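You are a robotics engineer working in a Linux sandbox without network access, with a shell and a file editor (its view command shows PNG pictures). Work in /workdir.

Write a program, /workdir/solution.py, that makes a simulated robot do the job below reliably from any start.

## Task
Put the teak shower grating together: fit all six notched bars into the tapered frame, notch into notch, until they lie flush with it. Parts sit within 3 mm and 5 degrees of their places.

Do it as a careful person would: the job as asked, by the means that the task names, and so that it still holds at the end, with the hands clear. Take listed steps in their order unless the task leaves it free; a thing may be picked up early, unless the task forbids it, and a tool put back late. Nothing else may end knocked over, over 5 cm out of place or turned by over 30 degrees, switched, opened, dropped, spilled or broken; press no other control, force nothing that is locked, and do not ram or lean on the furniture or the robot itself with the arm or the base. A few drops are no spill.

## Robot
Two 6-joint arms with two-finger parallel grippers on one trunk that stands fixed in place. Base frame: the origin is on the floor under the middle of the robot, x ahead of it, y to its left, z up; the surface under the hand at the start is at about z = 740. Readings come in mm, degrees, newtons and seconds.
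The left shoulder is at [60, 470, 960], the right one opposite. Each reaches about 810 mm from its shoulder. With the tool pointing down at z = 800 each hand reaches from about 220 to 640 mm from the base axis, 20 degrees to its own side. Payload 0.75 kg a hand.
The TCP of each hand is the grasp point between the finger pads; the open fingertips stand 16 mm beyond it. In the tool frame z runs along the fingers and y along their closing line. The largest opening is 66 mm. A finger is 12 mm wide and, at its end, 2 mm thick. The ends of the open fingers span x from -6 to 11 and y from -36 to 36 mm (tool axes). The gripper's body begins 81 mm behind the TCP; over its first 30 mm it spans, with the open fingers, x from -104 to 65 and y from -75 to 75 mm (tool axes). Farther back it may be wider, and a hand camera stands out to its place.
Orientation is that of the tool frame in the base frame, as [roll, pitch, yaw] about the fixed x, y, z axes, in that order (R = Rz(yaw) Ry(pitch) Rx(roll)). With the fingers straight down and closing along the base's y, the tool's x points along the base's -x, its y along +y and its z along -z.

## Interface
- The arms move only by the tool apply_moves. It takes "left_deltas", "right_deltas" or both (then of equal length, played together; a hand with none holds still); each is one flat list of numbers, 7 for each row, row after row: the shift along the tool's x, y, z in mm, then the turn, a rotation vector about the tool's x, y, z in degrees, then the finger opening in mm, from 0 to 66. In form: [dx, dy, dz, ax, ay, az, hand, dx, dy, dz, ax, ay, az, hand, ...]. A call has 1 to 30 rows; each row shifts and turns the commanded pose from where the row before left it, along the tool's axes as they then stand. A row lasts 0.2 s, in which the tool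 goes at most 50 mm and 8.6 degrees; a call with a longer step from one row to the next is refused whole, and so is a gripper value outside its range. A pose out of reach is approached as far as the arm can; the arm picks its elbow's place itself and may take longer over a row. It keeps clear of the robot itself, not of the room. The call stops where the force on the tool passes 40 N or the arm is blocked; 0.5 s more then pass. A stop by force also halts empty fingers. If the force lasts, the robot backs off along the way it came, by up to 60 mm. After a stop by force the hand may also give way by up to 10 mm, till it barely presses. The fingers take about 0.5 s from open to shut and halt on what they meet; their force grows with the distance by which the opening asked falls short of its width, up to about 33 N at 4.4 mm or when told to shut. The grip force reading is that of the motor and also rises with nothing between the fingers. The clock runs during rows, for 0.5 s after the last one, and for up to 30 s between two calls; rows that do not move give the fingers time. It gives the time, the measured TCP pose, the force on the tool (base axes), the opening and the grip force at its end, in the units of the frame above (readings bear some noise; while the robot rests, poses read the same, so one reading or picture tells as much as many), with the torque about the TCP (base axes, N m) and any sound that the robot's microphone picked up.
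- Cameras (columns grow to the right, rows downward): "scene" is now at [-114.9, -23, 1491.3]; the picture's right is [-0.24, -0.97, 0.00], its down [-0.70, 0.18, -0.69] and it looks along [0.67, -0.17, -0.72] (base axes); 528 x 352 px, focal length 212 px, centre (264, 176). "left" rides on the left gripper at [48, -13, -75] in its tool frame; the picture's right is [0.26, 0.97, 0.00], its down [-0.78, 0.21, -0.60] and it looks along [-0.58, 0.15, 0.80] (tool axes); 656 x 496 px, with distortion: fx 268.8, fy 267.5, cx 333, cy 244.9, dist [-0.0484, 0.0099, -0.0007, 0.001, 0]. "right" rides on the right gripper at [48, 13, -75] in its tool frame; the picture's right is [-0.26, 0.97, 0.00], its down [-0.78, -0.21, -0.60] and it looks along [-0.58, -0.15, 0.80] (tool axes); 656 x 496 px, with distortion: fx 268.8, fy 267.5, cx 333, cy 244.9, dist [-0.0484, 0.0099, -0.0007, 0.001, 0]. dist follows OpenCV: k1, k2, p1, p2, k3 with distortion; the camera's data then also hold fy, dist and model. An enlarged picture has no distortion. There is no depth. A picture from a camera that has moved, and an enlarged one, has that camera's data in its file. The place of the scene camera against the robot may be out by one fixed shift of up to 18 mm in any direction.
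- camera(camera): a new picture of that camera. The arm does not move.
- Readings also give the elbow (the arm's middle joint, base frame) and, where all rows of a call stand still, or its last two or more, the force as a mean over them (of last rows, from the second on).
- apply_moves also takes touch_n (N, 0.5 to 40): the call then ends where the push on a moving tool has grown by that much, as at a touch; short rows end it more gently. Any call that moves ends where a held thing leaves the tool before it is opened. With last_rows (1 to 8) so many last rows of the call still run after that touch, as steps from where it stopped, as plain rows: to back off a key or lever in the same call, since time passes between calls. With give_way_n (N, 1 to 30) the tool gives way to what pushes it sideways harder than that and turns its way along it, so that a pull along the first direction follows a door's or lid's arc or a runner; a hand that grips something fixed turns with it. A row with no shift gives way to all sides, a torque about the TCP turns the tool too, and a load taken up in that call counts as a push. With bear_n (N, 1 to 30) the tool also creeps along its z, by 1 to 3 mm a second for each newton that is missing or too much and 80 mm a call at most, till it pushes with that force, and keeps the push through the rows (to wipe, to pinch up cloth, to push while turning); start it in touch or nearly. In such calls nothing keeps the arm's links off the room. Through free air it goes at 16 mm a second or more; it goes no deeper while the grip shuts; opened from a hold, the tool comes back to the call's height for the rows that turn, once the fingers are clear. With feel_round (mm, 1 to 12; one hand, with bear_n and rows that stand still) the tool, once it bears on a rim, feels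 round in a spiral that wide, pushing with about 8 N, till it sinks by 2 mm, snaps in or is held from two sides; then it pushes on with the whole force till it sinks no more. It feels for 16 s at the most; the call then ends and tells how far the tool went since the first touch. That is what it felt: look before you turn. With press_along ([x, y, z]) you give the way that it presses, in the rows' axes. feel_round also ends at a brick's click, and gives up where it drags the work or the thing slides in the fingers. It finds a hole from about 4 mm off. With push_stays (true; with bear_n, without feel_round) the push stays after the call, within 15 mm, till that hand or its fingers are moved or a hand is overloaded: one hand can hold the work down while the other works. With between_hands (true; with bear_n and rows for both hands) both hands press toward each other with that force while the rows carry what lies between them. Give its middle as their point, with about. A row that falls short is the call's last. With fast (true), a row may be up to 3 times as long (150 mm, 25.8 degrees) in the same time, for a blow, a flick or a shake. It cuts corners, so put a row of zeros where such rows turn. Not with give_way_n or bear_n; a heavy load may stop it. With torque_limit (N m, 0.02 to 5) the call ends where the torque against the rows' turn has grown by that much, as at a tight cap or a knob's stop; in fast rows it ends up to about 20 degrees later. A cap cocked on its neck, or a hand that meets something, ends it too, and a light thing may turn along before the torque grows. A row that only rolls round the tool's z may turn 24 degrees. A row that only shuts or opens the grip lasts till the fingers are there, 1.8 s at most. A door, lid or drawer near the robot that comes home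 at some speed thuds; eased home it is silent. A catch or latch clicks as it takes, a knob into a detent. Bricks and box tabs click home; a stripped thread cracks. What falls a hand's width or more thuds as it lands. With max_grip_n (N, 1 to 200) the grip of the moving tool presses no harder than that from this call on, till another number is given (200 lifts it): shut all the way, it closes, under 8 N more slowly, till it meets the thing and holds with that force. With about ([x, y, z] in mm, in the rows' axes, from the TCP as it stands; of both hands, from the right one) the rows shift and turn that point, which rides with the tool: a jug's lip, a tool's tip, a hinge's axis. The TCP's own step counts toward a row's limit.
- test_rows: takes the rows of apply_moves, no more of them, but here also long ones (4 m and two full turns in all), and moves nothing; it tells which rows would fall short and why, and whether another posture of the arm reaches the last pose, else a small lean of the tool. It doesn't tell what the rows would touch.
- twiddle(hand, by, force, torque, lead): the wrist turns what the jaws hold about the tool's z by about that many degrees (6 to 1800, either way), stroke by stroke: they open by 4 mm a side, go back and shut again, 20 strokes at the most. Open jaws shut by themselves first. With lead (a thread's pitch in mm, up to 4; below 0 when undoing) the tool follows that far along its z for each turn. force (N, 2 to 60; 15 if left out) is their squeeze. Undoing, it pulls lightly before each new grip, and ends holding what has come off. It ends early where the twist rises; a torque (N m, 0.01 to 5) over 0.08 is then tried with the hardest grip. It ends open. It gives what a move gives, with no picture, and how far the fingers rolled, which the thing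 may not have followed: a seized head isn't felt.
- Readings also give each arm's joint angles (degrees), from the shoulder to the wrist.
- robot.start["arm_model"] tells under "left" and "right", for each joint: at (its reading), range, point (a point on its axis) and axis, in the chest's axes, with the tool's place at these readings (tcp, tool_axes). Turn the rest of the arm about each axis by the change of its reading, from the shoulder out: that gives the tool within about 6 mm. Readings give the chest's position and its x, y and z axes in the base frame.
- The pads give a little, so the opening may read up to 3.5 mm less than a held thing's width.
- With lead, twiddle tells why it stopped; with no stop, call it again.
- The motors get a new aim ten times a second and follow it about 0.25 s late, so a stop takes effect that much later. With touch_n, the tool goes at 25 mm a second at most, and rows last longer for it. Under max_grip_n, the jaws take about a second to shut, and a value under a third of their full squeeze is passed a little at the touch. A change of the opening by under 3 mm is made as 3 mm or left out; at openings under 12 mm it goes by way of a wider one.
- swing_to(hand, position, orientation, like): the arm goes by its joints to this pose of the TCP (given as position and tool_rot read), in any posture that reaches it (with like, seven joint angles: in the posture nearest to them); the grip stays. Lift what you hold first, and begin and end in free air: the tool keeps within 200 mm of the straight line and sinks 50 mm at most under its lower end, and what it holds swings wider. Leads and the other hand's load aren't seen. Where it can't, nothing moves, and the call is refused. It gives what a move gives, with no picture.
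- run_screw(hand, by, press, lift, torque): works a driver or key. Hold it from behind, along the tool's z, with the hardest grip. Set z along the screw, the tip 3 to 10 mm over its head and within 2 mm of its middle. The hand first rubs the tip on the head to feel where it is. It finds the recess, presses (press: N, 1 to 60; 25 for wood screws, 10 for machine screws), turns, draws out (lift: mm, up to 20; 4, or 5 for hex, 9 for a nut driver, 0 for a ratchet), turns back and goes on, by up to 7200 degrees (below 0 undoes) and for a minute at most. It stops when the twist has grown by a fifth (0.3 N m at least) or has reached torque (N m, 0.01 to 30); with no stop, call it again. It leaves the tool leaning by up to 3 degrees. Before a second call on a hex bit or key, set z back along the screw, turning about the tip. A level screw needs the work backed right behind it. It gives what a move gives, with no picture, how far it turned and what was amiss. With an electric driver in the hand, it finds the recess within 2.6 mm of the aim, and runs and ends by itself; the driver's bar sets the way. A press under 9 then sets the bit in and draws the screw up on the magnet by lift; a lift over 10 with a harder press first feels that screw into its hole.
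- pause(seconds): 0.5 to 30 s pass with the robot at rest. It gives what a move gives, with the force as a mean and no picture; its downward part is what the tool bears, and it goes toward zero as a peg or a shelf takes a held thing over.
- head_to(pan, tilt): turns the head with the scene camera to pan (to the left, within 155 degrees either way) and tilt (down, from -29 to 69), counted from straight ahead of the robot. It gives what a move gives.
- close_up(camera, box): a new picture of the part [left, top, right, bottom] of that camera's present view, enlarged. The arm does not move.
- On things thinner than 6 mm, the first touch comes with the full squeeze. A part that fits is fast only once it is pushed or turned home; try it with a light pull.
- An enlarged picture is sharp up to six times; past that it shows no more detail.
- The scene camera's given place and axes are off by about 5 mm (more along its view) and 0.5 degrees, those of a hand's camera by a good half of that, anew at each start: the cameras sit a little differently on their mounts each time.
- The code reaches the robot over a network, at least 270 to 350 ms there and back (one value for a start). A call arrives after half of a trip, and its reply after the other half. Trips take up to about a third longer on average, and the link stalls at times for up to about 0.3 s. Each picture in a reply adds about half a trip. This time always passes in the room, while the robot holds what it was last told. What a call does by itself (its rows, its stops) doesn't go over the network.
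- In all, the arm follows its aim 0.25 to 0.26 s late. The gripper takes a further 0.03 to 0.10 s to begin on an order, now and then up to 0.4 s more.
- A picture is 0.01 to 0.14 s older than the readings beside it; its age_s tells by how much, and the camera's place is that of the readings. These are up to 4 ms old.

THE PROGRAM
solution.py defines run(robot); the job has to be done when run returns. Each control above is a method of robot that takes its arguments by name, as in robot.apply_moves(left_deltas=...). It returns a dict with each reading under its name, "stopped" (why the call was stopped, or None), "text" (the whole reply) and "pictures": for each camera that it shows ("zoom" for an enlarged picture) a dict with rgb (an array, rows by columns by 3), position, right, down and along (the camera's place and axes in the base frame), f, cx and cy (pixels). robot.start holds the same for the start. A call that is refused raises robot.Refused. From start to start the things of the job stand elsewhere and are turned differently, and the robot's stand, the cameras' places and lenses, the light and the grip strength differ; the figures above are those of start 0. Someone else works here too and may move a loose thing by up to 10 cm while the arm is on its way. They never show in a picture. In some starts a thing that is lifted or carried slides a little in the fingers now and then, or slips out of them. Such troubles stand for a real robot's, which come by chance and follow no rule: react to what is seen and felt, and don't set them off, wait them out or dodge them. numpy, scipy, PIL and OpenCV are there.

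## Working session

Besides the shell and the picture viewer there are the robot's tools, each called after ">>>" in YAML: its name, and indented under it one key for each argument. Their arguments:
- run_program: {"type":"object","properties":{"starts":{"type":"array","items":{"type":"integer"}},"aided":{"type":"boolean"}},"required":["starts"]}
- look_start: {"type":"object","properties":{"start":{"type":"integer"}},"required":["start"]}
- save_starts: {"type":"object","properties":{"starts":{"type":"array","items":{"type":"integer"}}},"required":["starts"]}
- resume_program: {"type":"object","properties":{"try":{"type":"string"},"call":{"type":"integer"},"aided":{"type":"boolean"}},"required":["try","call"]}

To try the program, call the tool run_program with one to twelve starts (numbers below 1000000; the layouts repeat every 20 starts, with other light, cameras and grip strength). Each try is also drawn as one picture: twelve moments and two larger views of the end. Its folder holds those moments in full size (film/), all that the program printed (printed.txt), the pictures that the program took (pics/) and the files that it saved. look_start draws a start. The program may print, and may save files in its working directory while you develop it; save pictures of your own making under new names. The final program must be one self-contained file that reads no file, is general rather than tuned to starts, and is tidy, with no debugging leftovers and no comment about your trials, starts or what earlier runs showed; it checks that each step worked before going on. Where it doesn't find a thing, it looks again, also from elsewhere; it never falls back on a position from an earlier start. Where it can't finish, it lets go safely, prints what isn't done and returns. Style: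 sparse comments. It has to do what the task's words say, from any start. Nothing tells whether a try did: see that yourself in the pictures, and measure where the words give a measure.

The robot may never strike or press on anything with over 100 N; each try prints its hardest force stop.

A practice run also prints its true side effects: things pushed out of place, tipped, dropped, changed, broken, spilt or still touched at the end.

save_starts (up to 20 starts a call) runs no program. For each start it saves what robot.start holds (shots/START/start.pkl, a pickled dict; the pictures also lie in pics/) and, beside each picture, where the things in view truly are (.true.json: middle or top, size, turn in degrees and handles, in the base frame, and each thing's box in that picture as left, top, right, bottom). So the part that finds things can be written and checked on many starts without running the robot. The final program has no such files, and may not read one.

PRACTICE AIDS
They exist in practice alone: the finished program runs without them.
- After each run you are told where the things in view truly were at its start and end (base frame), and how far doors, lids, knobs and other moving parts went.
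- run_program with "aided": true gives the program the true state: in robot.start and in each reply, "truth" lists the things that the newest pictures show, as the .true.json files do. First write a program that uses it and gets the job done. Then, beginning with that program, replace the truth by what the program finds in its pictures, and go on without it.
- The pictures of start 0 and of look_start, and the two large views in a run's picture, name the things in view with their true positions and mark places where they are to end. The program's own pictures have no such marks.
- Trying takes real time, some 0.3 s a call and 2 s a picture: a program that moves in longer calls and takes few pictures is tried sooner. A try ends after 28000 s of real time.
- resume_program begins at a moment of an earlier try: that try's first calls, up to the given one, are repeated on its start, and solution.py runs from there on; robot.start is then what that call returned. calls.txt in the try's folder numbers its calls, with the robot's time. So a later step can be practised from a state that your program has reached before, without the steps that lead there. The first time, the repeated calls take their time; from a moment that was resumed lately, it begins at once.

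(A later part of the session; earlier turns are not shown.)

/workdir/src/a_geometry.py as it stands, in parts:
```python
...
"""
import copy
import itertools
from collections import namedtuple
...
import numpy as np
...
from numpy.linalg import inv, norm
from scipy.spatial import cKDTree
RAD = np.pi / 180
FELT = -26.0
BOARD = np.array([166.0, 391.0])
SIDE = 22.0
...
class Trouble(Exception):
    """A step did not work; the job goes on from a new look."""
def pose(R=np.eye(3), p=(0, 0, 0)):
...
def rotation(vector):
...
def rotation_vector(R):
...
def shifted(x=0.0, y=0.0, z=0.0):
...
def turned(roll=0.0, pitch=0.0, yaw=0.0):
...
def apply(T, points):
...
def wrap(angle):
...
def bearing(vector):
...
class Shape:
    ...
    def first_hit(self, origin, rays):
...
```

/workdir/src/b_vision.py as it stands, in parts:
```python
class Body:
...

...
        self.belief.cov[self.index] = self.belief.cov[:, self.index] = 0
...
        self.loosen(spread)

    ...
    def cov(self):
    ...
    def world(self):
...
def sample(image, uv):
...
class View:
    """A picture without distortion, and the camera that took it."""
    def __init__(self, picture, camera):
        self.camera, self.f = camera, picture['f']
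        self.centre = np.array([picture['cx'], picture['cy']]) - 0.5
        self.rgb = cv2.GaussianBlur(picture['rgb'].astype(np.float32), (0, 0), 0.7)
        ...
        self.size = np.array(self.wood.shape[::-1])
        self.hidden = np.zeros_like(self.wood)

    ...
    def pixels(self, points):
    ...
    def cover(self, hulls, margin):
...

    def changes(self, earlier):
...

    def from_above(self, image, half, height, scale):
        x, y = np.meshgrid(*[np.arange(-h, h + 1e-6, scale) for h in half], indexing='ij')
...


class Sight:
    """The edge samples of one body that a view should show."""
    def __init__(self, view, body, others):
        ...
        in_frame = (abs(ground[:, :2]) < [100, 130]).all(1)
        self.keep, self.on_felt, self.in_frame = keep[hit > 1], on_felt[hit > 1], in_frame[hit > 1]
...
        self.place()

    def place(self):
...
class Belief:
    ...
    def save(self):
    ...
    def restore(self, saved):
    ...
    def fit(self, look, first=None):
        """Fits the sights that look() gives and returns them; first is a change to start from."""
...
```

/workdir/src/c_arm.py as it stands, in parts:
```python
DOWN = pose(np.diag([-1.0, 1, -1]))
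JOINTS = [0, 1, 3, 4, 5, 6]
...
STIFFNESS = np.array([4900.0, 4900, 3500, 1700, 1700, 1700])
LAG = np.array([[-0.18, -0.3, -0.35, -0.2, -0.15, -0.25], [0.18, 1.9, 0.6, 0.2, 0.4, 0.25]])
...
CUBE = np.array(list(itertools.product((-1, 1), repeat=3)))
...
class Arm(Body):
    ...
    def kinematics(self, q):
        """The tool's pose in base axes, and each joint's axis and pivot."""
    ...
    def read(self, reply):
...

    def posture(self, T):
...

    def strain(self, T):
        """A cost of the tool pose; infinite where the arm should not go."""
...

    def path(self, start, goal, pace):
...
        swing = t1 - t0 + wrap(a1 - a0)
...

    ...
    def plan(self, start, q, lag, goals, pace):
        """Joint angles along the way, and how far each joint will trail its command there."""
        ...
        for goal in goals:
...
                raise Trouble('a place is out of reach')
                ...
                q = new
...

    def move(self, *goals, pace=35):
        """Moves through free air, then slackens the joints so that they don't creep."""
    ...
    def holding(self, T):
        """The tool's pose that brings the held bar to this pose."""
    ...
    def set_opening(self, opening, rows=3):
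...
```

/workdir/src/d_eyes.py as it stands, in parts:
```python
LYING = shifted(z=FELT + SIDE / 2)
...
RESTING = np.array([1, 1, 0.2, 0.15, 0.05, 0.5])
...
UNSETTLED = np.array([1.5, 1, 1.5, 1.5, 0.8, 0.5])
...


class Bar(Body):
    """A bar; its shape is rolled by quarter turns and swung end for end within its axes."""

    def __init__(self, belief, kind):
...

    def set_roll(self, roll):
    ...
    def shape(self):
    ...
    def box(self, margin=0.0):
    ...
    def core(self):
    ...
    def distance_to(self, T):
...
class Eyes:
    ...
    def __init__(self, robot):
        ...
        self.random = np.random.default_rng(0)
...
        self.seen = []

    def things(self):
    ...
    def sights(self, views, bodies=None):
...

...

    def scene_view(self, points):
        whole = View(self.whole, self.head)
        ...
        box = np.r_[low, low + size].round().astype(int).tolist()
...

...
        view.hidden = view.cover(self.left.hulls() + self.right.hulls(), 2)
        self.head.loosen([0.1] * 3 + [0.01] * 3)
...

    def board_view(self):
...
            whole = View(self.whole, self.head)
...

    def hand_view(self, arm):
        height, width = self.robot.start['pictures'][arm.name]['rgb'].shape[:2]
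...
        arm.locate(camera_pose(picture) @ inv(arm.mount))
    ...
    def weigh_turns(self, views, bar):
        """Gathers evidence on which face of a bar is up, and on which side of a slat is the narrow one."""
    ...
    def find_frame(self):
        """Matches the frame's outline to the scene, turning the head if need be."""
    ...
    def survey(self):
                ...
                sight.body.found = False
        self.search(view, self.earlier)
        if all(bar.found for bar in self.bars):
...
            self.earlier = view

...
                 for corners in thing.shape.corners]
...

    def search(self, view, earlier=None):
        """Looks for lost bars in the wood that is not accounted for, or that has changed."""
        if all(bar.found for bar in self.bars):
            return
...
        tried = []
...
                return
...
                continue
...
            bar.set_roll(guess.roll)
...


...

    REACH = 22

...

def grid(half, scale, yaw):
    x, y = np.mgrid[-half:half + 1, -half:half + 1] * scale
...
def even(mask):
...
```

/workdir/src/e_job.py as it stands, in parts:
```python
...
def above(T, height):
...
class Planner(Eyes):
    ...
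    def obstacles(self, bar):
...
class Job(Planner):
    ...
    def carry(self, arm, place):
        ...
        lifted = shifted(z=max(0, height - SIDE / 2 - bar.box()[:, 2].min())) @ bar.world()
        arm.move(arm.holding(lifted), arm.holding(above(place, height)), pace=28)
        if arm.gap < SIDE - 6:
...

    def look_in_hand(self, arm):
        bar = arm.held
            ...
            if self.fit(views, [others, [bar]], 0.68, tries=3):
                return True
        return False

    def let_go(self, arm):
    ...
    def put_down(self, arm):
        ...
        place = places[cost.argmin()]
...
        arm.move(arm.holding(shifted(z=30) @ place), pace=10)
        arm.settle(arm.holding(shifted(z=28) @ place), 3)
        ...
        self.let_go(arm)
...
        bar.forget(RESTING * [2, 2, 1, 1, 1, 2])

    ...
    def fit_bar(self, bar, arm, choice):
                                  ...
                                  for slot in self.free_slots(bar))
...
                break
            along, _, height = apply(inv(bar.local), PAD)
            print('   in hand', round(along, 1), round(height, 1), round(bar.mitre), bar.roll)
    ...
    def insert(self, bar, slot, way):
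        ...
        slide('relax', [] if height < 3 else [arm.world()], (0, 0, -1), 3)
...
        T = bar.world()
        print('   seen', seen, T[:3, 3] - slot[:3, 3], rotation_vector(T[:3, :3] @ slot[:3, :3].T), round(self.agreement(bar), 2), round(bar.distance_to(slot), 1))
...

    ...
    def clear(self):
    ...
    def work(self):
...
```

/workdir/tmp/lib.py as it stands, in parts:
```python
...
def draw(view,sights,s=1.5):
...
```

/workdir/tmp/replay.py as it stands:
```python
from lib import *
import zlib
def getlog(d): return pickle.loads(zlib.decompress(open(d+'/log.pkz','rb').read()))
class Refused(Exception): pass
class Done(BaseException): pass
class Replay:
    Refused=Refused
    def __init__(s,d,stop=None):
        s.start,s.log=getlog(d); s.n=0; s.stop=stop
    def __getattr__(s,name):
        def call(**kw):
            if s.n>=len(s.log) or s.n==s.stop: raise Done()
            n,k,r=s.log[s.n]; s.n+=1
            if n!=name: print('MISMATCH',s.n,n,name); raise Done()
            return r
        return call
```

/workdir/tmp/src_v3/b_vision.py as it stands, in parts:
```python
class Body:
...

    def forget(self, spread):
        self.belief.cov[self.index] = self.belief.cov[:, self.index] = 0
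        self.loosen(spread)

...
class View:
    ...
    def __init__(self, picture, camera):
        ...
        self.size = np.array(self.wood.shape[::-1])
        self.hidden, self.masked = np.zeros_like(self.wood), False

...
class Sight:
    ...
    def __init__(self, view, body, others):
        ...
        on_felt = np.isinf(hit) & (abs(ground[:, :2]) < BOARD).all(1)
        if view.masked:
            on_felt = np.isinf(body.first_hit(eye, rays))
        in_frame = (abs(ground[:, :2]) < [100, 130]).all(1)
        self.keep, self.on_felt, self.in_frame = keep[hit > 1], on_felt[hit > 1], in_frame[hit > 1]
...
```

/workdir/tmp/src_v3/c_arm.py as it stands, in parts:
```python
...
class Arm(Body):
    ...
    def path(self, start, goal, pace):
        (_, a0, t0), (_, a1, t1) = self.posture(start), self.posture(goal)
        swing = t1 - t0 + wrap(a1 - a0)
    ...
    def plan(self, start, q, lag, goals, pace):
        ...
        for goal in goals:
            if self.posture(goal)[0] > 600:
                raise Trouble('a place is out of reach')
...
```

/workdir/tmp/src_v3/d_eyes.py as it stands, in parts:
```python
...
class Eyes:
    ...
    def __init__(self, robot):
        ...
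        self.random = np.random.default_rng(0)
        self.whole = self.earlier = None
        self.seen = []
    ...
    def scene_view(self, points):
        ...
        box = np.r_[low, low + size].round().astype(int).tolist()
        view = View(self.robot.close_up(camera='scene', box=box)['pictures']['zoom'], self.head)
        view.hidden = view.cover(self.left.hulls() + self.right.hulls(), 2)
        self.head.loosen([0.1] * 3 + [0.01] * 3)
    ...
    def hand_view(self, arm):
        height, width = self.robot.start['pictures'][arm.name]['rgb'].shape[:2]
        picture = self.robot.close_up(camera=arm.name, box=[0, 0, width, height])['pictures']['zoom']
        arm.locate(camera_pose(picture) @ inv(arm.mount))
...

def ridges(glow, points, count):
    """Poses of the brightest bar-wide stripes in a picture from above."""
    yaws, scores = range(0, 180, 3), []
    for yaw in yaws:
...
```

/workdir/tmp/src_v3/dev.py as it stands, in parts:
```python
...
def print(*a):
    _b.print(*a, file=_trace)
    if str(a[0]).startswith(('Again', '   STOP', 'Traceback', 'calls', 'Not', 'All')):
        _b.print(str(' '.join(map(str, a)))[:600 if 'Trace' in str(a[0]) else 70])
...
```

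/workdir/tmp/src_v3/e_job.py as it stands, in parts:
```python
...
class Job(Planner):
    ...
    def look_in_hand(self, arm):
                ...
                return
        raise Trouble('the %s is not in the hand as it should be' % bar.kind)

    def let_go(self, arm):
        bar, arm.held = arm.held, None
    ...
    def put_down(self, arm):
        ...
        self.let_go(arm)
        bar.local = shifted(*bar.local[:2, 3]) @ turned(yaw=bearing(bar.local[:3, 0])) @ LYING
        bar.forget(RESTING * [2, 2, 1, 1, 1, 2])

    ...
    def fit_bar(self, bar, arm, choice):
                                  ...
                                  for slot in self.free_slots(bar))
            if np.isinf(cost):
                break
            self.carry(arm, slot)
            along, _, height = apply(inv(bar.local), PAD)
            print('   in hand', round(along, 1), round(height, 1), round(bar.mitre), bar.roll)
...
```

```bash
cd /workdir && python3 - <<'EOF'
def cut(s,a,b,new=''):
    i=s.index(a); j=s.index(b,i) if b else len(s)
    return s[:i]+new+s[j:]
s=open('src/c_arm.py').read()
s=cut(s,"    def posture(self, T):","    def path(",'''    def posture(self, T):
        """The wrist's distance and bearing from the shoulder, and how far it is twisted and bent."""
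        wrist = T[..., :3, 3] - HAND * T[..., :3, 2] - apply(self.parent.world(), self.pivots[1])
        distance, azimuth = norm(wrist, axis=-1), bearing(wrist)
        slope = np.arcsin(wrist[..., 2] / distance) - np.arccos(np.minimum(distance / REACH, 1))
        forearm = np.stack([np.cos(azimuth * RAD), np.sin(azimuth * RAD), np.tan(slope)], -1)
        forearm = (forearm[..., None] * T[..., :3, :3]).sum(-2)
        return distance, azimuth, bearing(-forearm), np.arctan2(norm(forearm[..., :2], axis=-1), forearm[..., 2]) / RAD

    def strain(self, T):
        """A cost of the tool pose; infinite where the arm should not go."""
        distance, _, twist, bend = self.posture(T)
        cost = (np.maximum(distance - 540, 0) / 25) ** 2 + (twist / 140) ** 4 + (np.maximum(40 - bend, 0) / 9) ** 2
        return np.where((distance < REACH - 20) & (distance > 230) & (abs(twist) < 158) & (bend > 22), cost, np.inf)

''')
s=s.replace("(_, a0, t0), (_, a1, t1) = self.posture(start), self.posture(goal)","(_, a0, t0, _), (_, a1, t1, _) = self.posture(start), self.posture(goal)")
s=s.replace("if self.posture(goal)[0] > 600:","if self.posture(goal)[0] > REACH - 6:")
s=s.replace("JOINTS = [0, 1, 3, 4, 5, 6]\n","JOINTS = [0, 1, 3, 4, 5, 6]\n# From the shoulder to the wrist with a straight elbow, and from the wrist to the TCP.\nREACH, HAND = 606.0, 200.0\n")
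open('src/c_arm.py','w').write(s)

s=open('src/b_vision.py').read()
s=cut(s,"    def changes(self","    def from_above(",'''    def changes(self, earlier):
        """From 0 to 1, how much each pixel differs from an earlier picture of the same view."""
        difference = np.min([norm(self.rgb - np.roll(earlier.rgb, shift, (0, 1)), axis=2)
                             for shift in itertools.product((-1, 0, 1), repeat=2)], axis=0)
        return np.clip((cv2.morphologyEx(difference, cv2.MORPH_CLOSE, np.ones((5, 5))) - 6) / 10, 0, 1)

''')
s=s.replace("self.hidden, self.masked = np.zeros_like(self.wood), False","self.hidden = np.zeros_like(self.wood)")
s=s.replace('''        if view.masked:
            on_felt = np.isinf(body.first_hit(eye, rays))
''','')
s=s.replace("        self.keep, self.on_felt, self.in_frame = keep[hit > 1], on_felt[hit > 1], in_frame[hit > 1]\n","        self.keep, self.on_felt, self.in_frame = keep[hit > 1], on_felt[hit > 1], in_frame[hit > 1]\n        self.outermost = np.isinf(hit[hit > 1])\n")
open('src/b_vision.py','w').write(s)

s=open('src/d_eyes.py').read()
s=cut(s,"ON_FELT = ","\n\nclass Bar(",'''ON_FELT = np.array([1.5, 1.2, 0.2, 0.1, 0.05, 0.8])
ON_PILE = np.array([1.5, 1.2, 1.2, 7, 2.5, 0.8])
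Guess = namedtuple('Guess', 'merit score bar pose roll mitre cov')
''')
s=cut(s,"    def board_view(self):","    def hand_view(",'''    def board_view(self):
        """The whole board in one sharp picture, put together from enlarged ones."""
        if self.tiles is None:
            whole = View(self.whole, self.head)
            uv, tile = whole.pixels(CUBE * np.r_[BOARD + 25, 20] + [0, 0, FELT + 15]), whole.size // 4
            count = np.minimum(np.ceil(np.ptp(uv, axis=0) / tile), 4).astype(int)
            low = np.clip((uv.min(0) + uv.max(0) - count * tile) // 2, 0, whole.size - count * tile).astype(int)
            self.tiles = [[np.r_[low + tile * (i, j), low + tile * (i + 1, j + 1)].tolist() for i in range(count[0])]
                          for j in range(count[1])]
        rows = [[self.zoom('scene', box) for box in row] for row in self.tiles]
        return self.masked(dict(rows[0][0], rgb=np.vstack([np.hstack([p['rgb'] for p in row]) for row in rows])))

''')
s=s.replace('''        view = View(self.robot.close_up(camera='scene', box=box)['pictures']['zoom'], self.head)
        view.hidden''','''        return self.masked(self.zoom('scene', box))

    def masked(self, picture):
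        view = View(picture, self.head)
        view.hidden''')
s=s.replace('''    def scene_view(self, points):''','''    def zoom(self, camera, box):
        return self.robot.close_up(camera=camera, box=box)['pictures']['zoom']

    def scene_view(self, points):''')
s=s.replace("picture = self.robot.close_up(camera=arm.name, box=[0, 0, width, height])['pictures']['zoom']","picture = self.zoom(arm.name, [0, 0, width, height])")
s=s.replace("self.whole = self.earlier = None","self.whole = self.tiles = self.earlier = None")
s=cut(s,"        self.search(view, self.earlier)","def grid(",'''        self.search(view, self.earlier)
        if all(bar.found for bar in self.bars):
            view.known = self.known(view)
            self.earlier = view

    def known(self, view):
        """The pixels that show anything but felt, as far as is known."""
        parts = [apply(thing.world(), corners) for thing in self.things() + [self.board]
                 for corners in thing.shape.corners]
        felt = [CUBE * [42, 49, 0] + [x, y, FELT] for x in range(-126, 127, 84) for y in range(-343, 344, 98)]
        return np.maximum(view.cover(parts, 1), 1 - view.cover(felt, 0))

    def search(self, view, earlier=None):
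        """Looks for lost bars in the wood that is not accounted for, or that has changed."""
        if all(bar.found for bar in self.bars):
            return
        changed = 0 if earlier is None else view.changes(earlier) * earlier.known
        tried = []
        while len(tried) < 3 and (lost := [bar for bar in self.bars if not bar.found]):
            search = Search(self, view, np.maximum(1 - self.known(view), changed) * (1 - view.hidden))
            stripe = search.stripe(tried)
            if stripe is None:
                return
            guess = search.identify(stripe, {bar.kind: bar for bar in lost}.values())
            print('   trial', guess.bar.kind, round(guess.merit), round(guess.score, 2), guess.pose[:3, 3], rotation_vector(guess.pose[:3, :3]), guess.roll, stripe[:2, 3])
            if guess.score < 0.66:
                tried.append(stripe)
                continue
            bar = guess.bar
            bar.set_roll(guess.roll)
            bar.local, bar.found, bar.mitre = guess.pose, True, guess.mitre
            bar.forget(RESTING / 2, guess.cov)
            changed = changed * (1 - view.cover([bar.box()], 1))


class Search:
    """Finds which bar lies how, where a view shows strange wood."""

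    REACH = 22

    def __init__(self, eyes, view, strange):
        self.eyes, self.view, self.eye = eyes, view, view.camera.world()[:3, 3]
        self.fresh = (view.wood * strange).astype(np.float32)
        near = cv2.dilate(self.fresh, np.ones((5, 5)))
        sharp = [np.clip(norm(slope, axis=2) / 12, 0, 1) for slope in slopes(view.rgb, 8)] * 2
        steps = [np.clip(-6 * np.minimum(a, b), 0.7 * c, 1)
                 for a, b, c in zip(slopes(view.wood, 16), slopes(self.fresh, 16), sharp)]
        maps = [cv2.GaussianBlur(cv2.dilate(edges * near, np.ones((3, 3))), (0, 0), 1) for edges in sharp + steps]
        maps = np.pad(maps, [(0, 0)] + [(self.REACH, self.REACH)] * 2)
        self.windows = sliding_window_view(maps, (2 * self.REACH + 1,) * 2, axis=(1, 2))
        _, self.grid = view.from_above(self.fresh, BOARD + 100, FELT, 2)
        sky, points = np.array([0, 0, 1e4]), self.grid.reshape(-1, 3)
        share = np.min([thing.first_hit(sky, points - sky) for thing in eyes.things() + [eyes.board]], axis=0)
        floor = FELT - 12 * (abs(points[:, :2]) > BOARD + 9).any(1)
        self.ground = np.maximum(sky[2] + share * (FELT - sky[2]), floor).reshape(self.grid.shape[:2])

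    def stripe(self, tried):
        """The pose of the plainest bar-sized stripe that has not been tried."""
        image, points = self.view.from_above(self.fresh, BOARD + 80, -8, 2)
        yaws, scores = range(0, 180, 3), []
        for yaw in yaws:
            u, v = abs(np.array(grid(64, 2, yaw)))
            pattern = even((u < 110) & (v < 10)) - even((u < 110) & (abs(v - 24) < 6)) / 2
            scores.append(cv2.filter2D(image, -1, pattern, borderType=cv2.BORDER_CONSTANT))
        scores = np.array(scores)
        for T in tried:
            alike = abs(wrap(2 * (np.array(yaws) - bearing(T[:3, 0])))) < 30
            scores[alike[:, None, None] & (abs(apply(inv(T), points)) < [110, 18, 1]).all(2)] = 0
        k, i, j = np.unravel_index(scores.argmax(), scores.shape)
        return shifted(*points[i, j]) @ turned(yaw=yaws[k]) if scores.max() > 0.2 else None

    def identify(self, stripe, bars):
        """The best guess at the bar in a stripe: as lying on the felt, and if that is poor, as lying on things."""
        guesses, saved = [], self.eyes.belief.save()
        for piled, rolls, pitches in ((False, range(0, 360, 90), [0]), (True, np.arange(16) * 22.5, range(-12, 13, 4))):
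            for bar in bars:
                starts = sorted((self.scan(bar, stripe, roll, pitches, piled) for roll in rolls), key=lambda s: -s[0])
                guesses += [self.refine(bar, T, roll, piled) for _, T, roll in starts[:2 + 2 * piled]]
                self.eyes.belief.restore(saved)
            best = max(guesses, key=lambda guess: guess.merit)
            if best.score > 0.85:
                break
        return best

    def raised(self, T, height):
        """The pose moved along the line of sight."""
        return shifted(*(self.eye - T[:3, 3]) / (self.eye[2] - T[2, 3]) * height) @ T

    def scan(self, bar, stripe, roll, pitches, piled):
        """Tries a bar's edges at all places and turns near a stripe."""
        bar.set_roll(int((roll + 45) // 90 % 4))
        tilt, best = turned(roll=wrap(roll - 90 * bar.roll)), (-np.inf,)
        middle = self.raised(stripe, LYING[2, 3] + 10 * piled - stripe[2, 3])
        bar.local = middle @ tilt
        sight = Sight(self.view, bar, [])
        weights = np.where(abs(bar.shape.along[sight.keep, 0]) > 0.9, 0.4, 1).astype(np.float32)
        step = (self.view.pixels(middle[:3, 3] + np.eye(3)[:2]) - self.view.pixels(middle[:3, 3])).T
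        for yaw, pitch in itertools.product(np.arange(-4.5, 5, 1.5), pitches):
            bar.local = middle @ turned(pitch=pitch, yaw=yaw) @ tilt
            sight.place()
            kind = np.round(bearing(sight.across) / 22.5).astype(int) % 16 + 16 * sight.outermost
            u, v = np.clip(np.round(sight.uv), 0, self.view.size - 1).astype(int).T
            scores = np.tensordot(weights, self.windows[kind, v, u], 1) - 0.55 * weights.sum()
            shift = np.array(np.unravel_index(scores.argmax(), scores.shape))[::-1] - self.REACH
            T, hover = shifted(*np.linalg.solve(step, shift)) @ bar.local, 0
            if piled:
                T, hover = self.rest(bar, T)
            best = max(best, (scores.max() - hover, T, bar.roll), key=lambda entry: entry[0])
        return best

    def hover(self, bar, poses):
        """How far the worse half of a bar hangs over or sinks into what lies under it, in each pose."""
        inner = (bar.shape.points - 2 * bar.shape.outward)[::3]
        points = inner @ poses[:, :3, :3].transpose(0, 2, 1) + poses[:, None, :3, 3]
        cells = np.clip(np.round((points - self.grid[0, 0])[..., :2] / 2), 0, np.array(self.ground.shape) - 1)
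        gaps = points[..., 2] - 2 - self.ground[tuple(cells.astype(int).transpose(2, 0, 1))]
        return np.max([abs(gaps[:, side * inner[:, 0] > -12].min(1)) for side in (1, -1)], axis=0)

    def rest(self, bar, T):
        heights = np.arange(-24, 25, 2)
        poses = np.array([self.raised(T, height) for height in heights])
        hover = self.hover(bar, poses) + 0.1 * abs(heights)
        return poses[hover.argmin()], hover.min()

    def refine(self, bar, T, roll, piled):
        eyes, view = self.eyes, self.view
        bar.local = T
        bar.set_roll(roll)
        depth = np.r_[(self.raised(T, 1) - T)[:3, 3] @ T[:3, :3], 0, 0, 0] * piled
        for looseness in (8, 2):
            if piled:
                bar.local, _ = self.rest(bar, bar.local)
            bar.forget(ON_PILE if piled else ON_FELT, np.outer(depth, depth) * looseness ** 2)
            eyes.belief.fit(lambda: eyes.sights([view], [bar]))
            bar.rolls = np.zeros(4)
            eyes.weigh_turns([view], bar)
        sight, = eyes.sights([view], [bar])
        matches, lengthwise = sight.matches(), abs(bar.shape.along[sight.keep, 0]) > 0.9
        hover, new = self.hover(bar, bar.local[None])[0], sample(self.fresh, view.pixels(bar.core())[None]).mean()
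        score = min(matches[part].sum() / (part.sum() + 3) for part in (lengthwise, ~lengthwise)) * (new > 0.3)
        merit = np.sum((matches - 0.6) * np.where(lengthwise, 0.4, 1)) - 8 * piled - 2 * min(hover, 10) + 40 * new
        return Guess(merit, score, bar, bar.local, bar.roll, bar.mitre, 4 * bar.cov() + 25 * np.outer(depth, depth))


def slopes(image, count):
    """How the image rises in each of this many directions, 22.5 degrees apart."""
    dx, dy = cv2.Sobel(image, -1, 1, 0) / 8, cv2.Sobel(image, -1, 0, 1) / 8
    return [dx * float(np.cos(angle)) + dy * float(np.sin(angle)) for angle in np.arange(count) * 22.5 * RAD]


''')
s=cut(s,"\n\ndef ridges(",None)
open('src/d_eyes.py','w').write(s)
s=open('src/b_vision.py').read()
s=s.replace('''    def forget(self, spread):
        self.belief.cov[self.index] = self.belief.cov[:, self.index] = 0
''','''    def forget(self, spread, cov=0):
        self.belief.cov[self.index] = self.belief.cov[:, self.index] = 0
        self.belief.cov[np.ix_(self.index, self.index)] = cov
''')
open('src/b_vision.py','w').write(s)
s=open('src/a_geometry.py').read()
s=s.replace("import copy\n","import copy\n").replace("from numpy.linalg","from numpy.lib.stride_tricks import sliding_window_view\nfrom numpy.linalg")
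open('src/a_geometry.py','w').write(s)

s=open('src/e_job.py').read()
s=s.replace('''        arm.move(arm.holding(lifted), arm.holding(above(place, height)), pace=28)
        self.look_in_hand(arm)
''','''        arm.move(arm.holding(lifted), arm.holding(above(place, height)), pace=28)
        if arm.gap < SIDE - 6:
            raise Trouble('the %s has slipped out' % bar.kind)
        return self.look_in_hand(arm)
''')
s=s.replace('''                return
        raise Trouble('the %s is not in the hand as it should be' % bar.kind)
''','''                return True
        return False
''')
s=s.replace('''        self.carry(arm, place)
        arm.move(arm.holding(shifted(z=30)''','''        seen = self.carry(arm, place)
        arm.move(arm.holding(shifted(z=30)''')
s=s.replace('''        bar.local = shifted(*bar.local[:2, 3]) @ turned(yaw=bearing(bar.local[:3, 0])) @ LYING
''','''        bar.local, bar.found = shifted(*bar.local[:2, 3]) @ turned(yaw=bearing(bar.local[:3, 0])) @ LYING, seen
''')
s=s.replace('''            if np.isinf(cost):
                break
            self.carry(arm, slot)
''','''            if np.isinf(cost) or not self.carry(arm, slot):
                break
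''')
s=s.replace('''        self.look_in_hand(arm)
        T = bar.world()
        print('   seen',''','''        seen = self.look_in_hand(arm)
        T = bar.world()
        print('   seen', seen,''')
s=s.replace("return bar.distance_to(slot) < 5","return bar.distance_to(slot) < 5 if seen else height < 3")
open('src/e_job.py','w').write(s)
EOF
cat > src/x_drop.py <<'EOF'
def experiment(robot):
    job = Job(robot)
    rng = np.random.default_rng(int(abs(robot.start['left_position'][0]) * 10) + SEED)
    count, when = [0], {int(rng.integers(1, 4)), int(rng.integers(5, 8)), int(rng.integers(9, 11))}
    carry = job.carry
    def dropping(arm, place):
        count[0] += 1
        if count[0] in when:
            bar = arm.held
            height = job.obstacles(bar)[:, 2].max() + 30
            lifted = shifted(z=max(0, height - SIDE / 2 - bar.box()[:, 2].min())) @ bar.world()
            steps = arm.plan(arm.world(), arm.q, np.clip(arm.q - arm.command, *arm.lag), [arm.holding(lifted), arm.holding(above(place, height))], 28)
            commands = [q - lag for q, lag in steps]
            k = int(rng.integers(1, len(commands)))
            rows, T = [], arm.kinematics(arm.command)[0]
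            for i, command in enumerate(commands + commands[-1:] * 3):
                goal = arm.kinematics(command)[0]
                step = inv(T) @ goal
                turn = rotation_vector(step[:3, :3])
                n = int(max(norm(step[:3, 3]) / 49, norm(turn) / 8.4)) + 1
                rows += [[*rotation(turn * -j / n) @ step[:3, 3] / n, *turn / n, 34 if k <= i < k + 3 else 0] for j in range(n)]
                T = goal
            for i in range(0, len(rows), 30):
                arm.read(robot.apply_moves(**{arm.name + '_deltas': np.ravel(rows[i:i + 30]).tolist()}))
            arm.command = commands[-1]
            arm.set_opening(0, 4)
            print('Again DROP', bar.kind, k, len(commands), robot.n)
            raise Trouble('dropped')
        return carry(arm, place)
    job.carry = dropping
    print('All' if job.work() else 'Not')


SEED = 0
ROUNDS = 20
EOF
python3 tmp/build.py dev x_drop; cd tmp; cat > t15.py <<'EOF'
from replay import *
# posture check against joint readings
r=Replay('../runs/016_start3'); job=Job(r)
job.base.local=np.eye(4)
for i in (30,45,70,105,244,245,256):
    rep=r.log[i-1][2]
    for a in (job.left,job.right):
        if a.name+'_joint angles' in rep:
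            a.read(rep); print(i,a.name,np.array(a.posture(a.world())),a.q[4:])
EOF
python3 t15.py
```

```text
45 left [473.28 -25.76 -15.11  46.32] [ 46.08 -15.57]
45 right [343.14 -31.61  34.72  71.19] [ 70.37 -34.7 ]
105 left [345.53  32.37 -36.94  71.33] [ 70.54 -36.93]
105 right [399.56 -21.75  40.01  59.08] [ 58.61 -40.53]
244 left [ 382.99  -37.48 -173.74   24.73] [  24.21 -175.01]
244 right [346.22 -31.46  34.41  72.04] [ 71.23 -34.4 ]
245 left [ 382.75  -41.62 -126.7    19.44] [  18.75 -127.27]
245 right [346.22 -31.46  34.41  72.04] [ 71.23 -34.4 ]
256 left [318.63 -90.17 130.25 113.19] [112.26 130.05]
256 right [346.27 -31.46  34.51  72.06] [ 71.24 -34.5 ]
```

```bash
cd /workdir/tmp && cat > t16.py <<'EOF'
from replay import *
r=Replay('../runs/016_start3'); job=Job(r)
job.clear(); job.find_frame()
def V(n): return job.masked(r.log[n-1][2]['pictures']['zoom'])
t=time.time(); v=V(9); job.fit([v],[[job.frame]]); job.search(v); print(time.time()-t)
ims=[]
def test(n,lost):
    for b in job.bars:
        if lost(b): b.found=False
    t=time.time(); v=V(n); job.fit([v],[[job.frame]],-1) ; job.search(v); print(n,time.time()-t)
    ims.append(draw(v,job.sights([v]),1.4))
test(82,lambda b:b.world()[1,3]>320)
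test(115,lambda b:b.world()[1,3]<-250)
test(257,lambda b:not b.found or abs(b.world()[1,3])>250 or b.kind=='bearer')
test(258,lambda b:b.world()[1,3]>250)
cv2.imwrite('m.png',np.vstack([np.hstack(ims[:2]),np.hstack(ims[2:4])]))
EOF
python3 t16.py
```

```text
   trial medium slat 112 0.96 [ -0.2  275.04 -14.61] [6.86 0.23 0.29] 0 [ -6. 273.]
   trial long slat 129 0.94 [   0.21 -338.89  -15.01] [-0.01 -0.    0.02] 0 [  14. -335.]
   trial short slat 113 0.9 [   0.71 -219.6   -15.02] [-0.    0.    0.15] 0 [   0. -217.]
   trial bearer 140 0.98 [ 10.03 214.47 -15.  ] [ 0.02  0.   -0.01] 0 [ 10. 213.]
   trial bearer 119 0.94 [-11.58 335.12 -11.95] [-77.57  -0.18   0.39] 1 [-10. 333.]
   trial bearer 130 0.91 [   0.13 -279.39  -15.02] [-0.02  0.   -0.05] 0 [   0. -275.]
13.753774881362915
   trial bearer 120 0.89 [ 46.41 358.1  -15.01] [0.01 0.01 0.3 ] 3 [ 40. 355.]
82 0.9633324146270752
   trial long slat 137 0.87 [  17.04 -310.39  -15.05] [  0.02   0.01 164.37] 3 [  -4. -303.]
   trial bearer 101 0.84 [  48.82 -374.12  -14.99] [-0.01  0.01  0.35] 1 [  38. -365.]
115 3.874851703643799
   trial medium slat 120 0.93 [  7.61 263.84 -15.03] [-0.02 -0.   13.9 ] 0 [ 10. 265.]
   trial bearer 58 0.59 [ -52.63 -354.37  -15.06] [-0.    0.01  2.9 ] 3 [ -58. -353.]
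   trial bearer 109 0.87 [-39.43 339.41 -11.69] [-55.07 -16.68  31.09] 1 [-54. 331.]
   trial long slat 6 0.29 [  23.23 -363.93  -14.99] [ -0.01  -0.   175.38] 0 [  52. -359.]
   trial bearer 74 0.83 [  2.37 -51.82 -14.99] [-0.   -0.   -0.01] 0 [-36. -51.]
   trial bearer 10 0.43 [ -59.82 -347.72   -6.13] [-0.12 -9.32 10.29] 3 [ -58. -351.]
257 23.664074897766113
   trial medium slat 121 0.95 [  7.2  264.25 -15.03] [-0.04  0.   13.69] 0 [ 10. 265.]
   trial bearer 107 0.87 [-40.29 339.13 -10.48] [31.9  10.09 32.83] 0 [-54. 331.]
258 7.240060567855835
```

View /workdir/tmp/m.png

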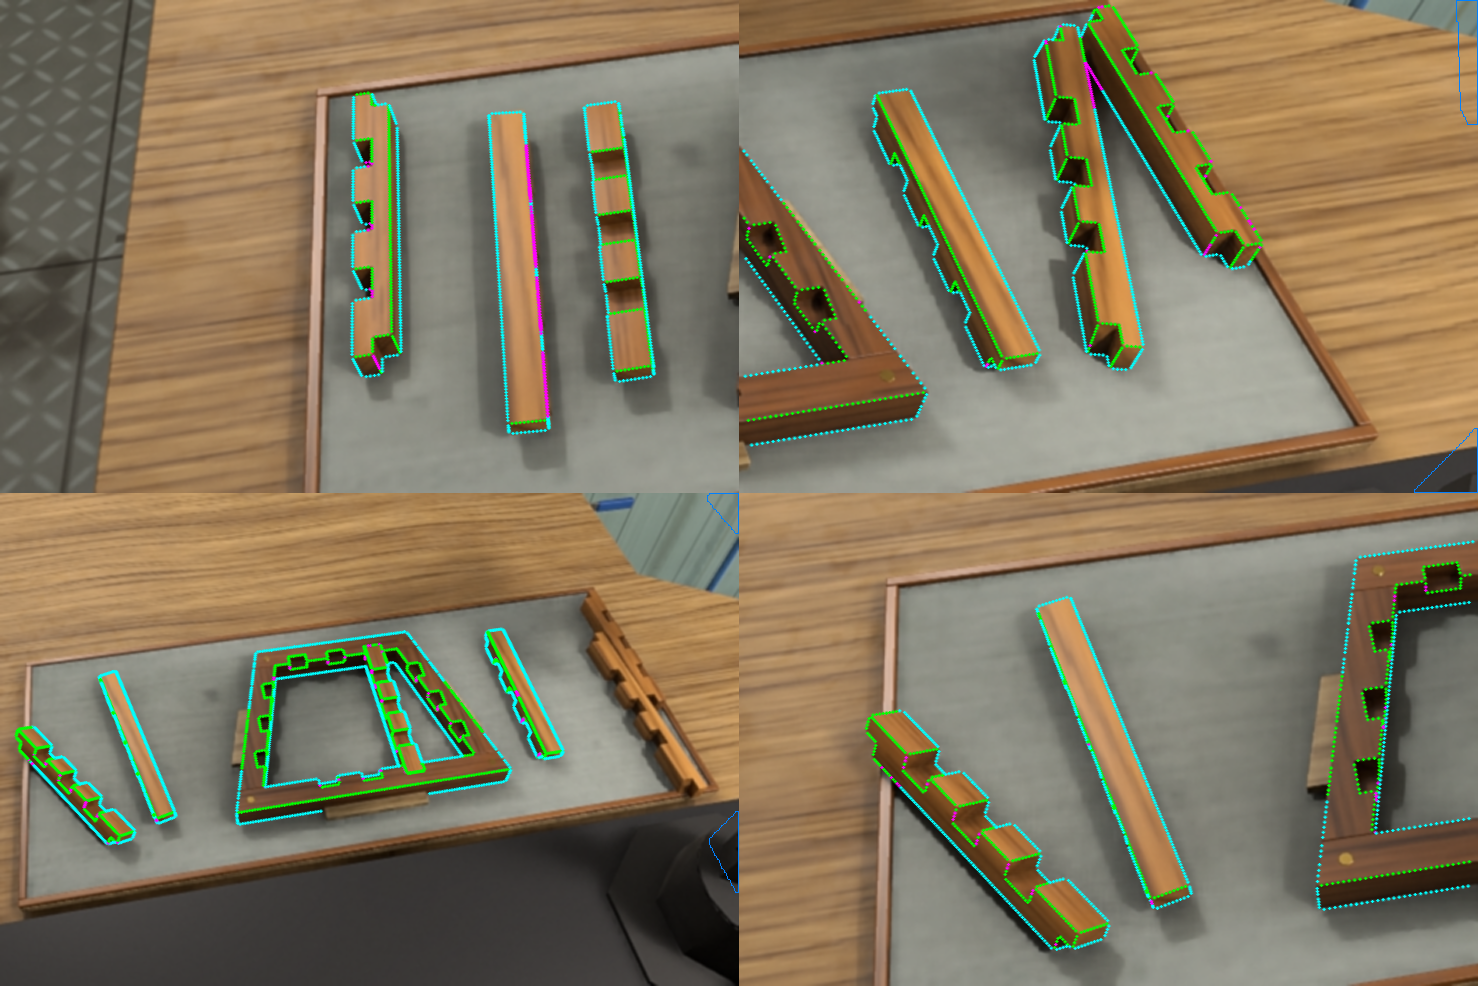

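```bash
cd /workdir && python3 - <<'EOF'
s=open('src/d_eyes.py').read()
s=s.replace('''        inner = (bar.shape.points - 2 * bar.shape.outward)[::3]
        points = inner @ poses[:, :3, :3].transpose(0, 2, 1) + poses[:, None, :3, 3]
        cells = np.clip(np.round((points - self.grid[0, 0])[..., :2] / 2), 0, np.array(self.ground.shape) - 1)
        gaps = points[..., 2] - 2 - self.ground[tuple(cells.astype(int).transpose(2, 0, 1))]
''','''        inner = (bar.shape.points - 2 * bar.shape.outward)[::3]
        points = inner @ poses[:, :3, :3].transpose(0, 2, 1) + poses[:, None, :3, 3]
        gaps = points[..., 2] - 2 - self.ground_under(points)
''')
s=s.replace('''    def hover(self, bar, poses):''','''    def ground_under(self, points):
        cells = np.clip(np.round((points - self.grid[0, 0])[..., :2] / 2), 0, np.array(self.ground.shape) - 1)
        return self.ground[tuple(np.moveaxis(cells.astype(int), -1, 0))]

    def hover(self, bar, poses):''')
s=s.replace('''        score = min(matches[part].sum() / (part.sum() + 3) for part in (lengthwise, ~lengthwise)) * (new > 0.3)
        merit = np.sum((matches - 0.6) * np.where(lengthwise, 0.4, 1)) - 8 * piled - 2 * min(hover, 10) + 40 * new
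''','''        alone = np.ptp(self.ground_under(apply(bar.local, bar.shape.points + 3 * bar.shape.outward))) < 2
        doubt = 8 + 25 * alone + 2 * min(hover, 10) if piled else 30 * (hover > 5)
        score = min(matches[part].sum() / (part.sum() + 3) for part in (lengthwise, ~lengthwise))
        merit = np.sum((matches - 0.6) * np.where(lengthwise, 0.4, 1)) + 40 * new - doubt
        score *= (new > 0.3) * (1 - 0.15 * (doubt >= 30))
''')
open('src/d_eyes.py','w').write(s)
s=open('src/dev.py').read()
s=s.replace("    if str(a[0]).startswith(('Again', '   STOP', 'Traceback', 'calls', 'Not', 'All')):","    if str(a[0]).startswith(('Traceback', 'calls', 'Not', 'All')):")
open('src/dev.py','w').write(s)
EOF
python3 tmp/build.py dev x_drop
```

```text
(no output)
```

>>> run_program:
  starts: [10,11,12,13]

```text
start 10: the program ran to its end; ended at 772 s after 526 calls; force stops 0; side effects: none; picture: runs/017_start10/film.png
truly, at the start (base frame, mm): notched teak bearer middle [343.0, 175.0, 763.0], turned -86.0 degrees; notched teak bearer middle [405.0, -430.0, 763.0], turned -90.0 degrees; notched teak bearer middle [415.0, 65.0, 763.0], turned -90.0 degrees; long teak cross slat middle [405.0, -490.0, 763.0], turned 0.0 degrees; medium teak cross slat middle [405.0, 125.0, 763.0], turned 180.0 degrees; short teak cross slat middle [405.0, -370.0, 763.0], turned 180.0 degrees; teak grating frame middle [405.0, -150.0, 765.0], turned -90.0 degrees; grating work board middle [405.0, -150.0, 750.0], turned -90.0 degrees
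truly, at the end (base frame, mm): notched teak bearer middle [405.0, -150.0, 767.0], turned 90.0 degrees; notched teak bearer middle [405.0, -200.0, 767.0], turned -90.0 degrees; notched teak bearer middle [405.0, -100.0, 767.0], turned 90.0 degrees; long teak cross slat middle [355.0, -150.0, 767.0], turned -90.0 degrees; medium teak cross slat middle [405.0, -150.0, 767.0], turned -90.0 degrees; short teak cross slat middle [455.0, -149.0, 767.0], turned -90.0 degrees
All
calls 526 cpu 49

start 11: the program ran to its end; ended at 753 s after 496 calls; force stops 0; side effects: none; picture: runs/017_start11/film.png
truly, at the start (base frame, mm): notched teak bearer middle [445.0, 185.0, 763.0], turned -90.0 degrees; notched teak bearer middle [455.0, -430.0, 763.0], turned -90.0 degrees; notched teak bearer middle [465.0, 65.0, 763.0], turned -90.0 degrees; long teak cross slat middle [455.0, -490.0, 763.0], turned 0.0 degrees; medium teak cross slat middle [435.0, 121.0, 763.0], turned -1.0 degrees; short teak cross slat middle [455.0, -370.0, 763.0], turned 180.0 degrees; teak grating frame middle [455.0, -150.0, 765.0], turned -90.0 degrees; grating work board middle [455.0, -150.0, 750.0], turned -90.0 degrees
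truly, at the end (base frame, mm): notched teak bearer middle [454.0, -149.0, 767.0], turned 90.0 degrees; notched teak bearer middle [454.0, -199.0, 767.0], turned -90.0 degrees; notched teak bearer middle [454.0, -99.0, 767.0], turned 90.0 degrees; long teak cross slat middle [404.0, -149.0, 767.0], turned -90.0 degrees; medium teak cross slat middle [454.0, -150.0, 767.0], turned -90.0 degrees; short teak cross slat middle [504.0, -149.0, 767.0], turned -90.0 degrees
All
calls 496 cpu 45

start 12: the program ran to its end; ended at 647 s after 399 calls; force stops 0; side effects: none; picture: runs/017_start12/film.png
truly, at the start (base frame, mm): notched teak bearer middle [395.0, 235.0, 763.0], turned -90.0 degrees; notched teak bearer middle [405.0, -380.0, 763.0], turned -90.0 degrees; notched teak bearer middle [415.0, 115.0, 763.0], turned -90.0 degrees; long teak cross slat middle [405.0, -440.0, 763.0], turned 0.0 degrees; medium teak cross slat middle [405.0, 175.0, 763.0], turned 180.0 degrees; short teak cross slat middle [405.0, -320.0, 763.0], turned 180.0 degrees; teak grating frame middle [405.0, -100.0, 765.0], turned -90.0 degrees; grating work board middle [405.0, -100.0, 750.0], turned -90.0 degrees
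truly, at the end (base frame, mm): notched teak bearer middle [405.0, -99.0, 767.0], turned 90.0 degrees; notched teak bearer middle [405.0, -149.0, 767.0], turned -90.0 degrees; notched teak bearer middle [405.0, -49.0, 767.0], turned 90.0 degrees; long teak cross slat middle [355.0, -99.0, 767.0], turned -90.0 degrees; medium teak cross slat middle [405.0, -99.0, 767.0], turned -90.0 degrees; short teak cross slat middle [455.0, -99.0, 767.0], turned -90.0 degrees
All
calls 399 cpu 40

start 13: the program ran to its end; ended at 682 s after 465 calls; force stops 0; side effects: none; picture: runs/017_start13/film.png
truly, at the start (base frame, mm): notched teak bearer middle [473.0, 195.0, 763.0], turned 82.0 degrees; notched teak bearer middle [405.0, -430.0, 763.0], turned -90.0 degrees; notched teak bearer middle [415.0, 65.0, 763.0], turned -90.0 degrees; long teak cross slat middle [405.0, -490.0, 763.0], turned 0.0 degrees; medium teak cross slat middle [405.0, 125.0, 763.0], turned 180.0 degrees; short teak cross slat middle [405.0, -370.0, 763.0], turned 180.0 degrees; teak grating frame middle [405.0, -150.0, 765.0], turned -90.0 degrees; grating work board middle [405.0, -150.0, 750.0], turned -90.0 degrees
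truly, at the end (base frame, mm): notched teak bearer middle [405.0, -149.0, 767.0], turned -90.0 degrees; notched teak bearer middle [406.0, -199.0, 767.0], turned -90.0 degrees; notched teak bearer middle [405.0, -99.0, 767.0], turned 90.0 degrees; long teak cross slat middle [356.0, -149.0, 767.0], turned -90.0 degrees; medium teak cross slat middle [405.0, -149.0, 767.0], turned -90.0 degrees; short teak cross slat middle [456.0, -149.0, 767.0], turned -90.0 degrees
All
calls 465 cpu 42
```

```bash
cd /workdir; for d in runs/017_*; do echo == $d; grep -E '^(Again|do|   STOP|   lost|   tipped|   seen|   seat)' $d/trace.txt | awk '/^do/{print $1,$2,$3,$4,$(NF-3),$(NF-2),$NF; next} /seen True/{if ($NF<2.5) next} /seat/{if ($(NF-2)<1.3) next} {print}' | cut -c1-130 | tr '\n' '|' ; echo; done
```

```text
== runs/017_start10
do fit_bar right bearer 0 0.0 12|do move_bar left bearer 0 0.9 51|do fit_bar right bearer 0 0.4 82|Again DROP bearer 16 17 99|Again: dropped 99|   lost at [-0.31  1.03 30.39] -179.9079066817045|do fit_bar right bearer 0 0.5 108|do move_bar left bearer 0 0.9 147|do fit_bar right bearer 0 0.4 176|do fit_bar right short 0 0.0 219|Again DROP short slat 4 15 232|Again: dropped 232|   lost at [49.11 -1.06 27.06] 90.09349325826904|do fit_bar right long 0 0.9 241|   STOP 257 stopped in row 5 (right hand): the held thing left the tool; the commanded pose is now the measured one|Again: the right arm was stopped 257|   lost at [  -9.69 -275.38   33.91] -16.355303944998685|do fit_bar right short 0 0.7 266|Again DROP short slat 13 14 283|Again: dropped 283|   lost at [50.23 -0.72 28.2 ] 90.13515209967473|do fit_bar right short 0 0.5 292|do move_bar right long 3 1.0 341|   STOP 357 stopped in row 15 (right hand): the held thing left the tool; the commanded pose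 is now the measured one|Again: the right arm was stopped 357|   lost at [  11.37 -306.91   29.86] 107.11616496718543|do move_bar right long 3 0.7 366|   tipped [   7.57 -256.19  -11.16] -26.734178682575276 [24.57  0.07  3.61] [-6.  -0.3  4.5] 386|do fit_bar right long 0 0.4 395|do move_bar left medium 0 1.5 440|do fit_bar right medium 0 0.6 471|
== runs/017_start11
do fit_bar right bearer 0 0.0 12|do move_bar left bearer 0 1.6 55|Again: the bearer does not lie as it was seen 61|do move_bar left bearer 0 1.7 67|Again DROP bearer 8 15 84|Again: dropped 84|   lost at [-151.29  119.6    28.93] -89.90547250634431|do move_bar left bearer 0 3.0 93|do fit_bar right bearer 0 0.4 124|do move_bar left bearer 0 2.3 167|Again DROP bearer 6 15 182|Again: dropped 182|   lost at [-152.91  145.82   23.27] -89.89663394627382|do move_bar left bearer 0 2.6 191|do fit_bar right bearer 0 0.9 228|do fit_bar right short 0 0.0 267|do fit_bar right long 0 0.7 316|do move_bar left medium 0 1.5 361|Again DROP medium slat 11 15 374|Again: dropped 374|   lost at [-143.    228.52   28.78] -90.1398312306933|do move_bar left medium 1 8.2 383|   tipped [ 87.4  261.96 -12.04] -27.558613183027134 [24.65  0.12  4.71] [-2.6  1.   7.9] 403|do move_bar left medium 0 3.0 412|do fit_bar right medium 0 3.2 443|
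== runs/017_start12
do fit_bar right bearer 0 0.0 10|Again: the bearer does not lie as it was seen 16|do fit_bar right bearer 0 0.3 20|do move_bar left bearer 0 1.6 57|Again DROP bearer 11 15 72|Again: dropped 72|   lost at [-150.65   96.5    27.6 ] -90.1896385873405|do move_bar left bearer 0 2.0 79|do fit_bar right bearer 0 0.7 106|do move_bar left bearer 0 1.7 145|do fit_bar right bearer 0 0.0 174|do fit_bar right short 0 0.0 211|Again DROP short slat 5 15 224|Again: dropped 224|   lost at [50.99 -1.12 28.97] 89.56489983011878|do fit_bar right short 0 0.8 231|do fit_bar right long 0 1.0 268|Again DROP long slat 14 15 281|Again: dropped 281|   lost at [-49.65  -0.34  28.09] -90.12399286058991|do fit_bar right long 0 0.5 288|do move_bar left medium 0 2.5 325|do fit_bar right medium 0 0.9 352|
== runs/017_start13
do fit_bar right bearer 0 0.0 12|do move_bar left bearer 0 0.9 53|do fit_bar right bearer 0 0.5 86|Again DROP bearer 13 17 105|Again: dropped 105|   lost at [-0.21  0.07 30.9 ] 0.06466226939048662|do fit_bar right bearer 0 0.6 114|do move_bar left bearer 0 0.9 155|Again DROP bearer 9 15 168|Again: dropped 168|   lost at [-142.95  227.33   30.25] -90.24416394239725|do move_bar left bearer 0 1.1 177|   STOP 191 stopped in row 11 (left hand): the held thing left the tool; the commanded pose is now the measured one|Again: the left arm was stopped 191|   lost at [-143.01  227.2    31.67] 90.24458208765407|do fit_bar right bearer 0 1.3 200|do fit_bar right short 0 0.0 243|   STOP 255 stopped in row 4 (right hand): the held thing left the tool; the commanded pose is now the measured one|Again: the right arm was stopped 255|   lost at [   4.9  -193.62   30.97] 11.714941667149679|do fit_bar right long 0 0.8 264|do fit_bar right short 0 0.5 313|Again DROP short slat 12 15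 326|Again: dropped 326|   lost at [52.56 -1.22 30.09] 90.24109557406877|do fit_bar right short 0 0.4 335|do move_bar left medium 0 1.6 374|do fit_bar right medium 0 0.8 409|
```

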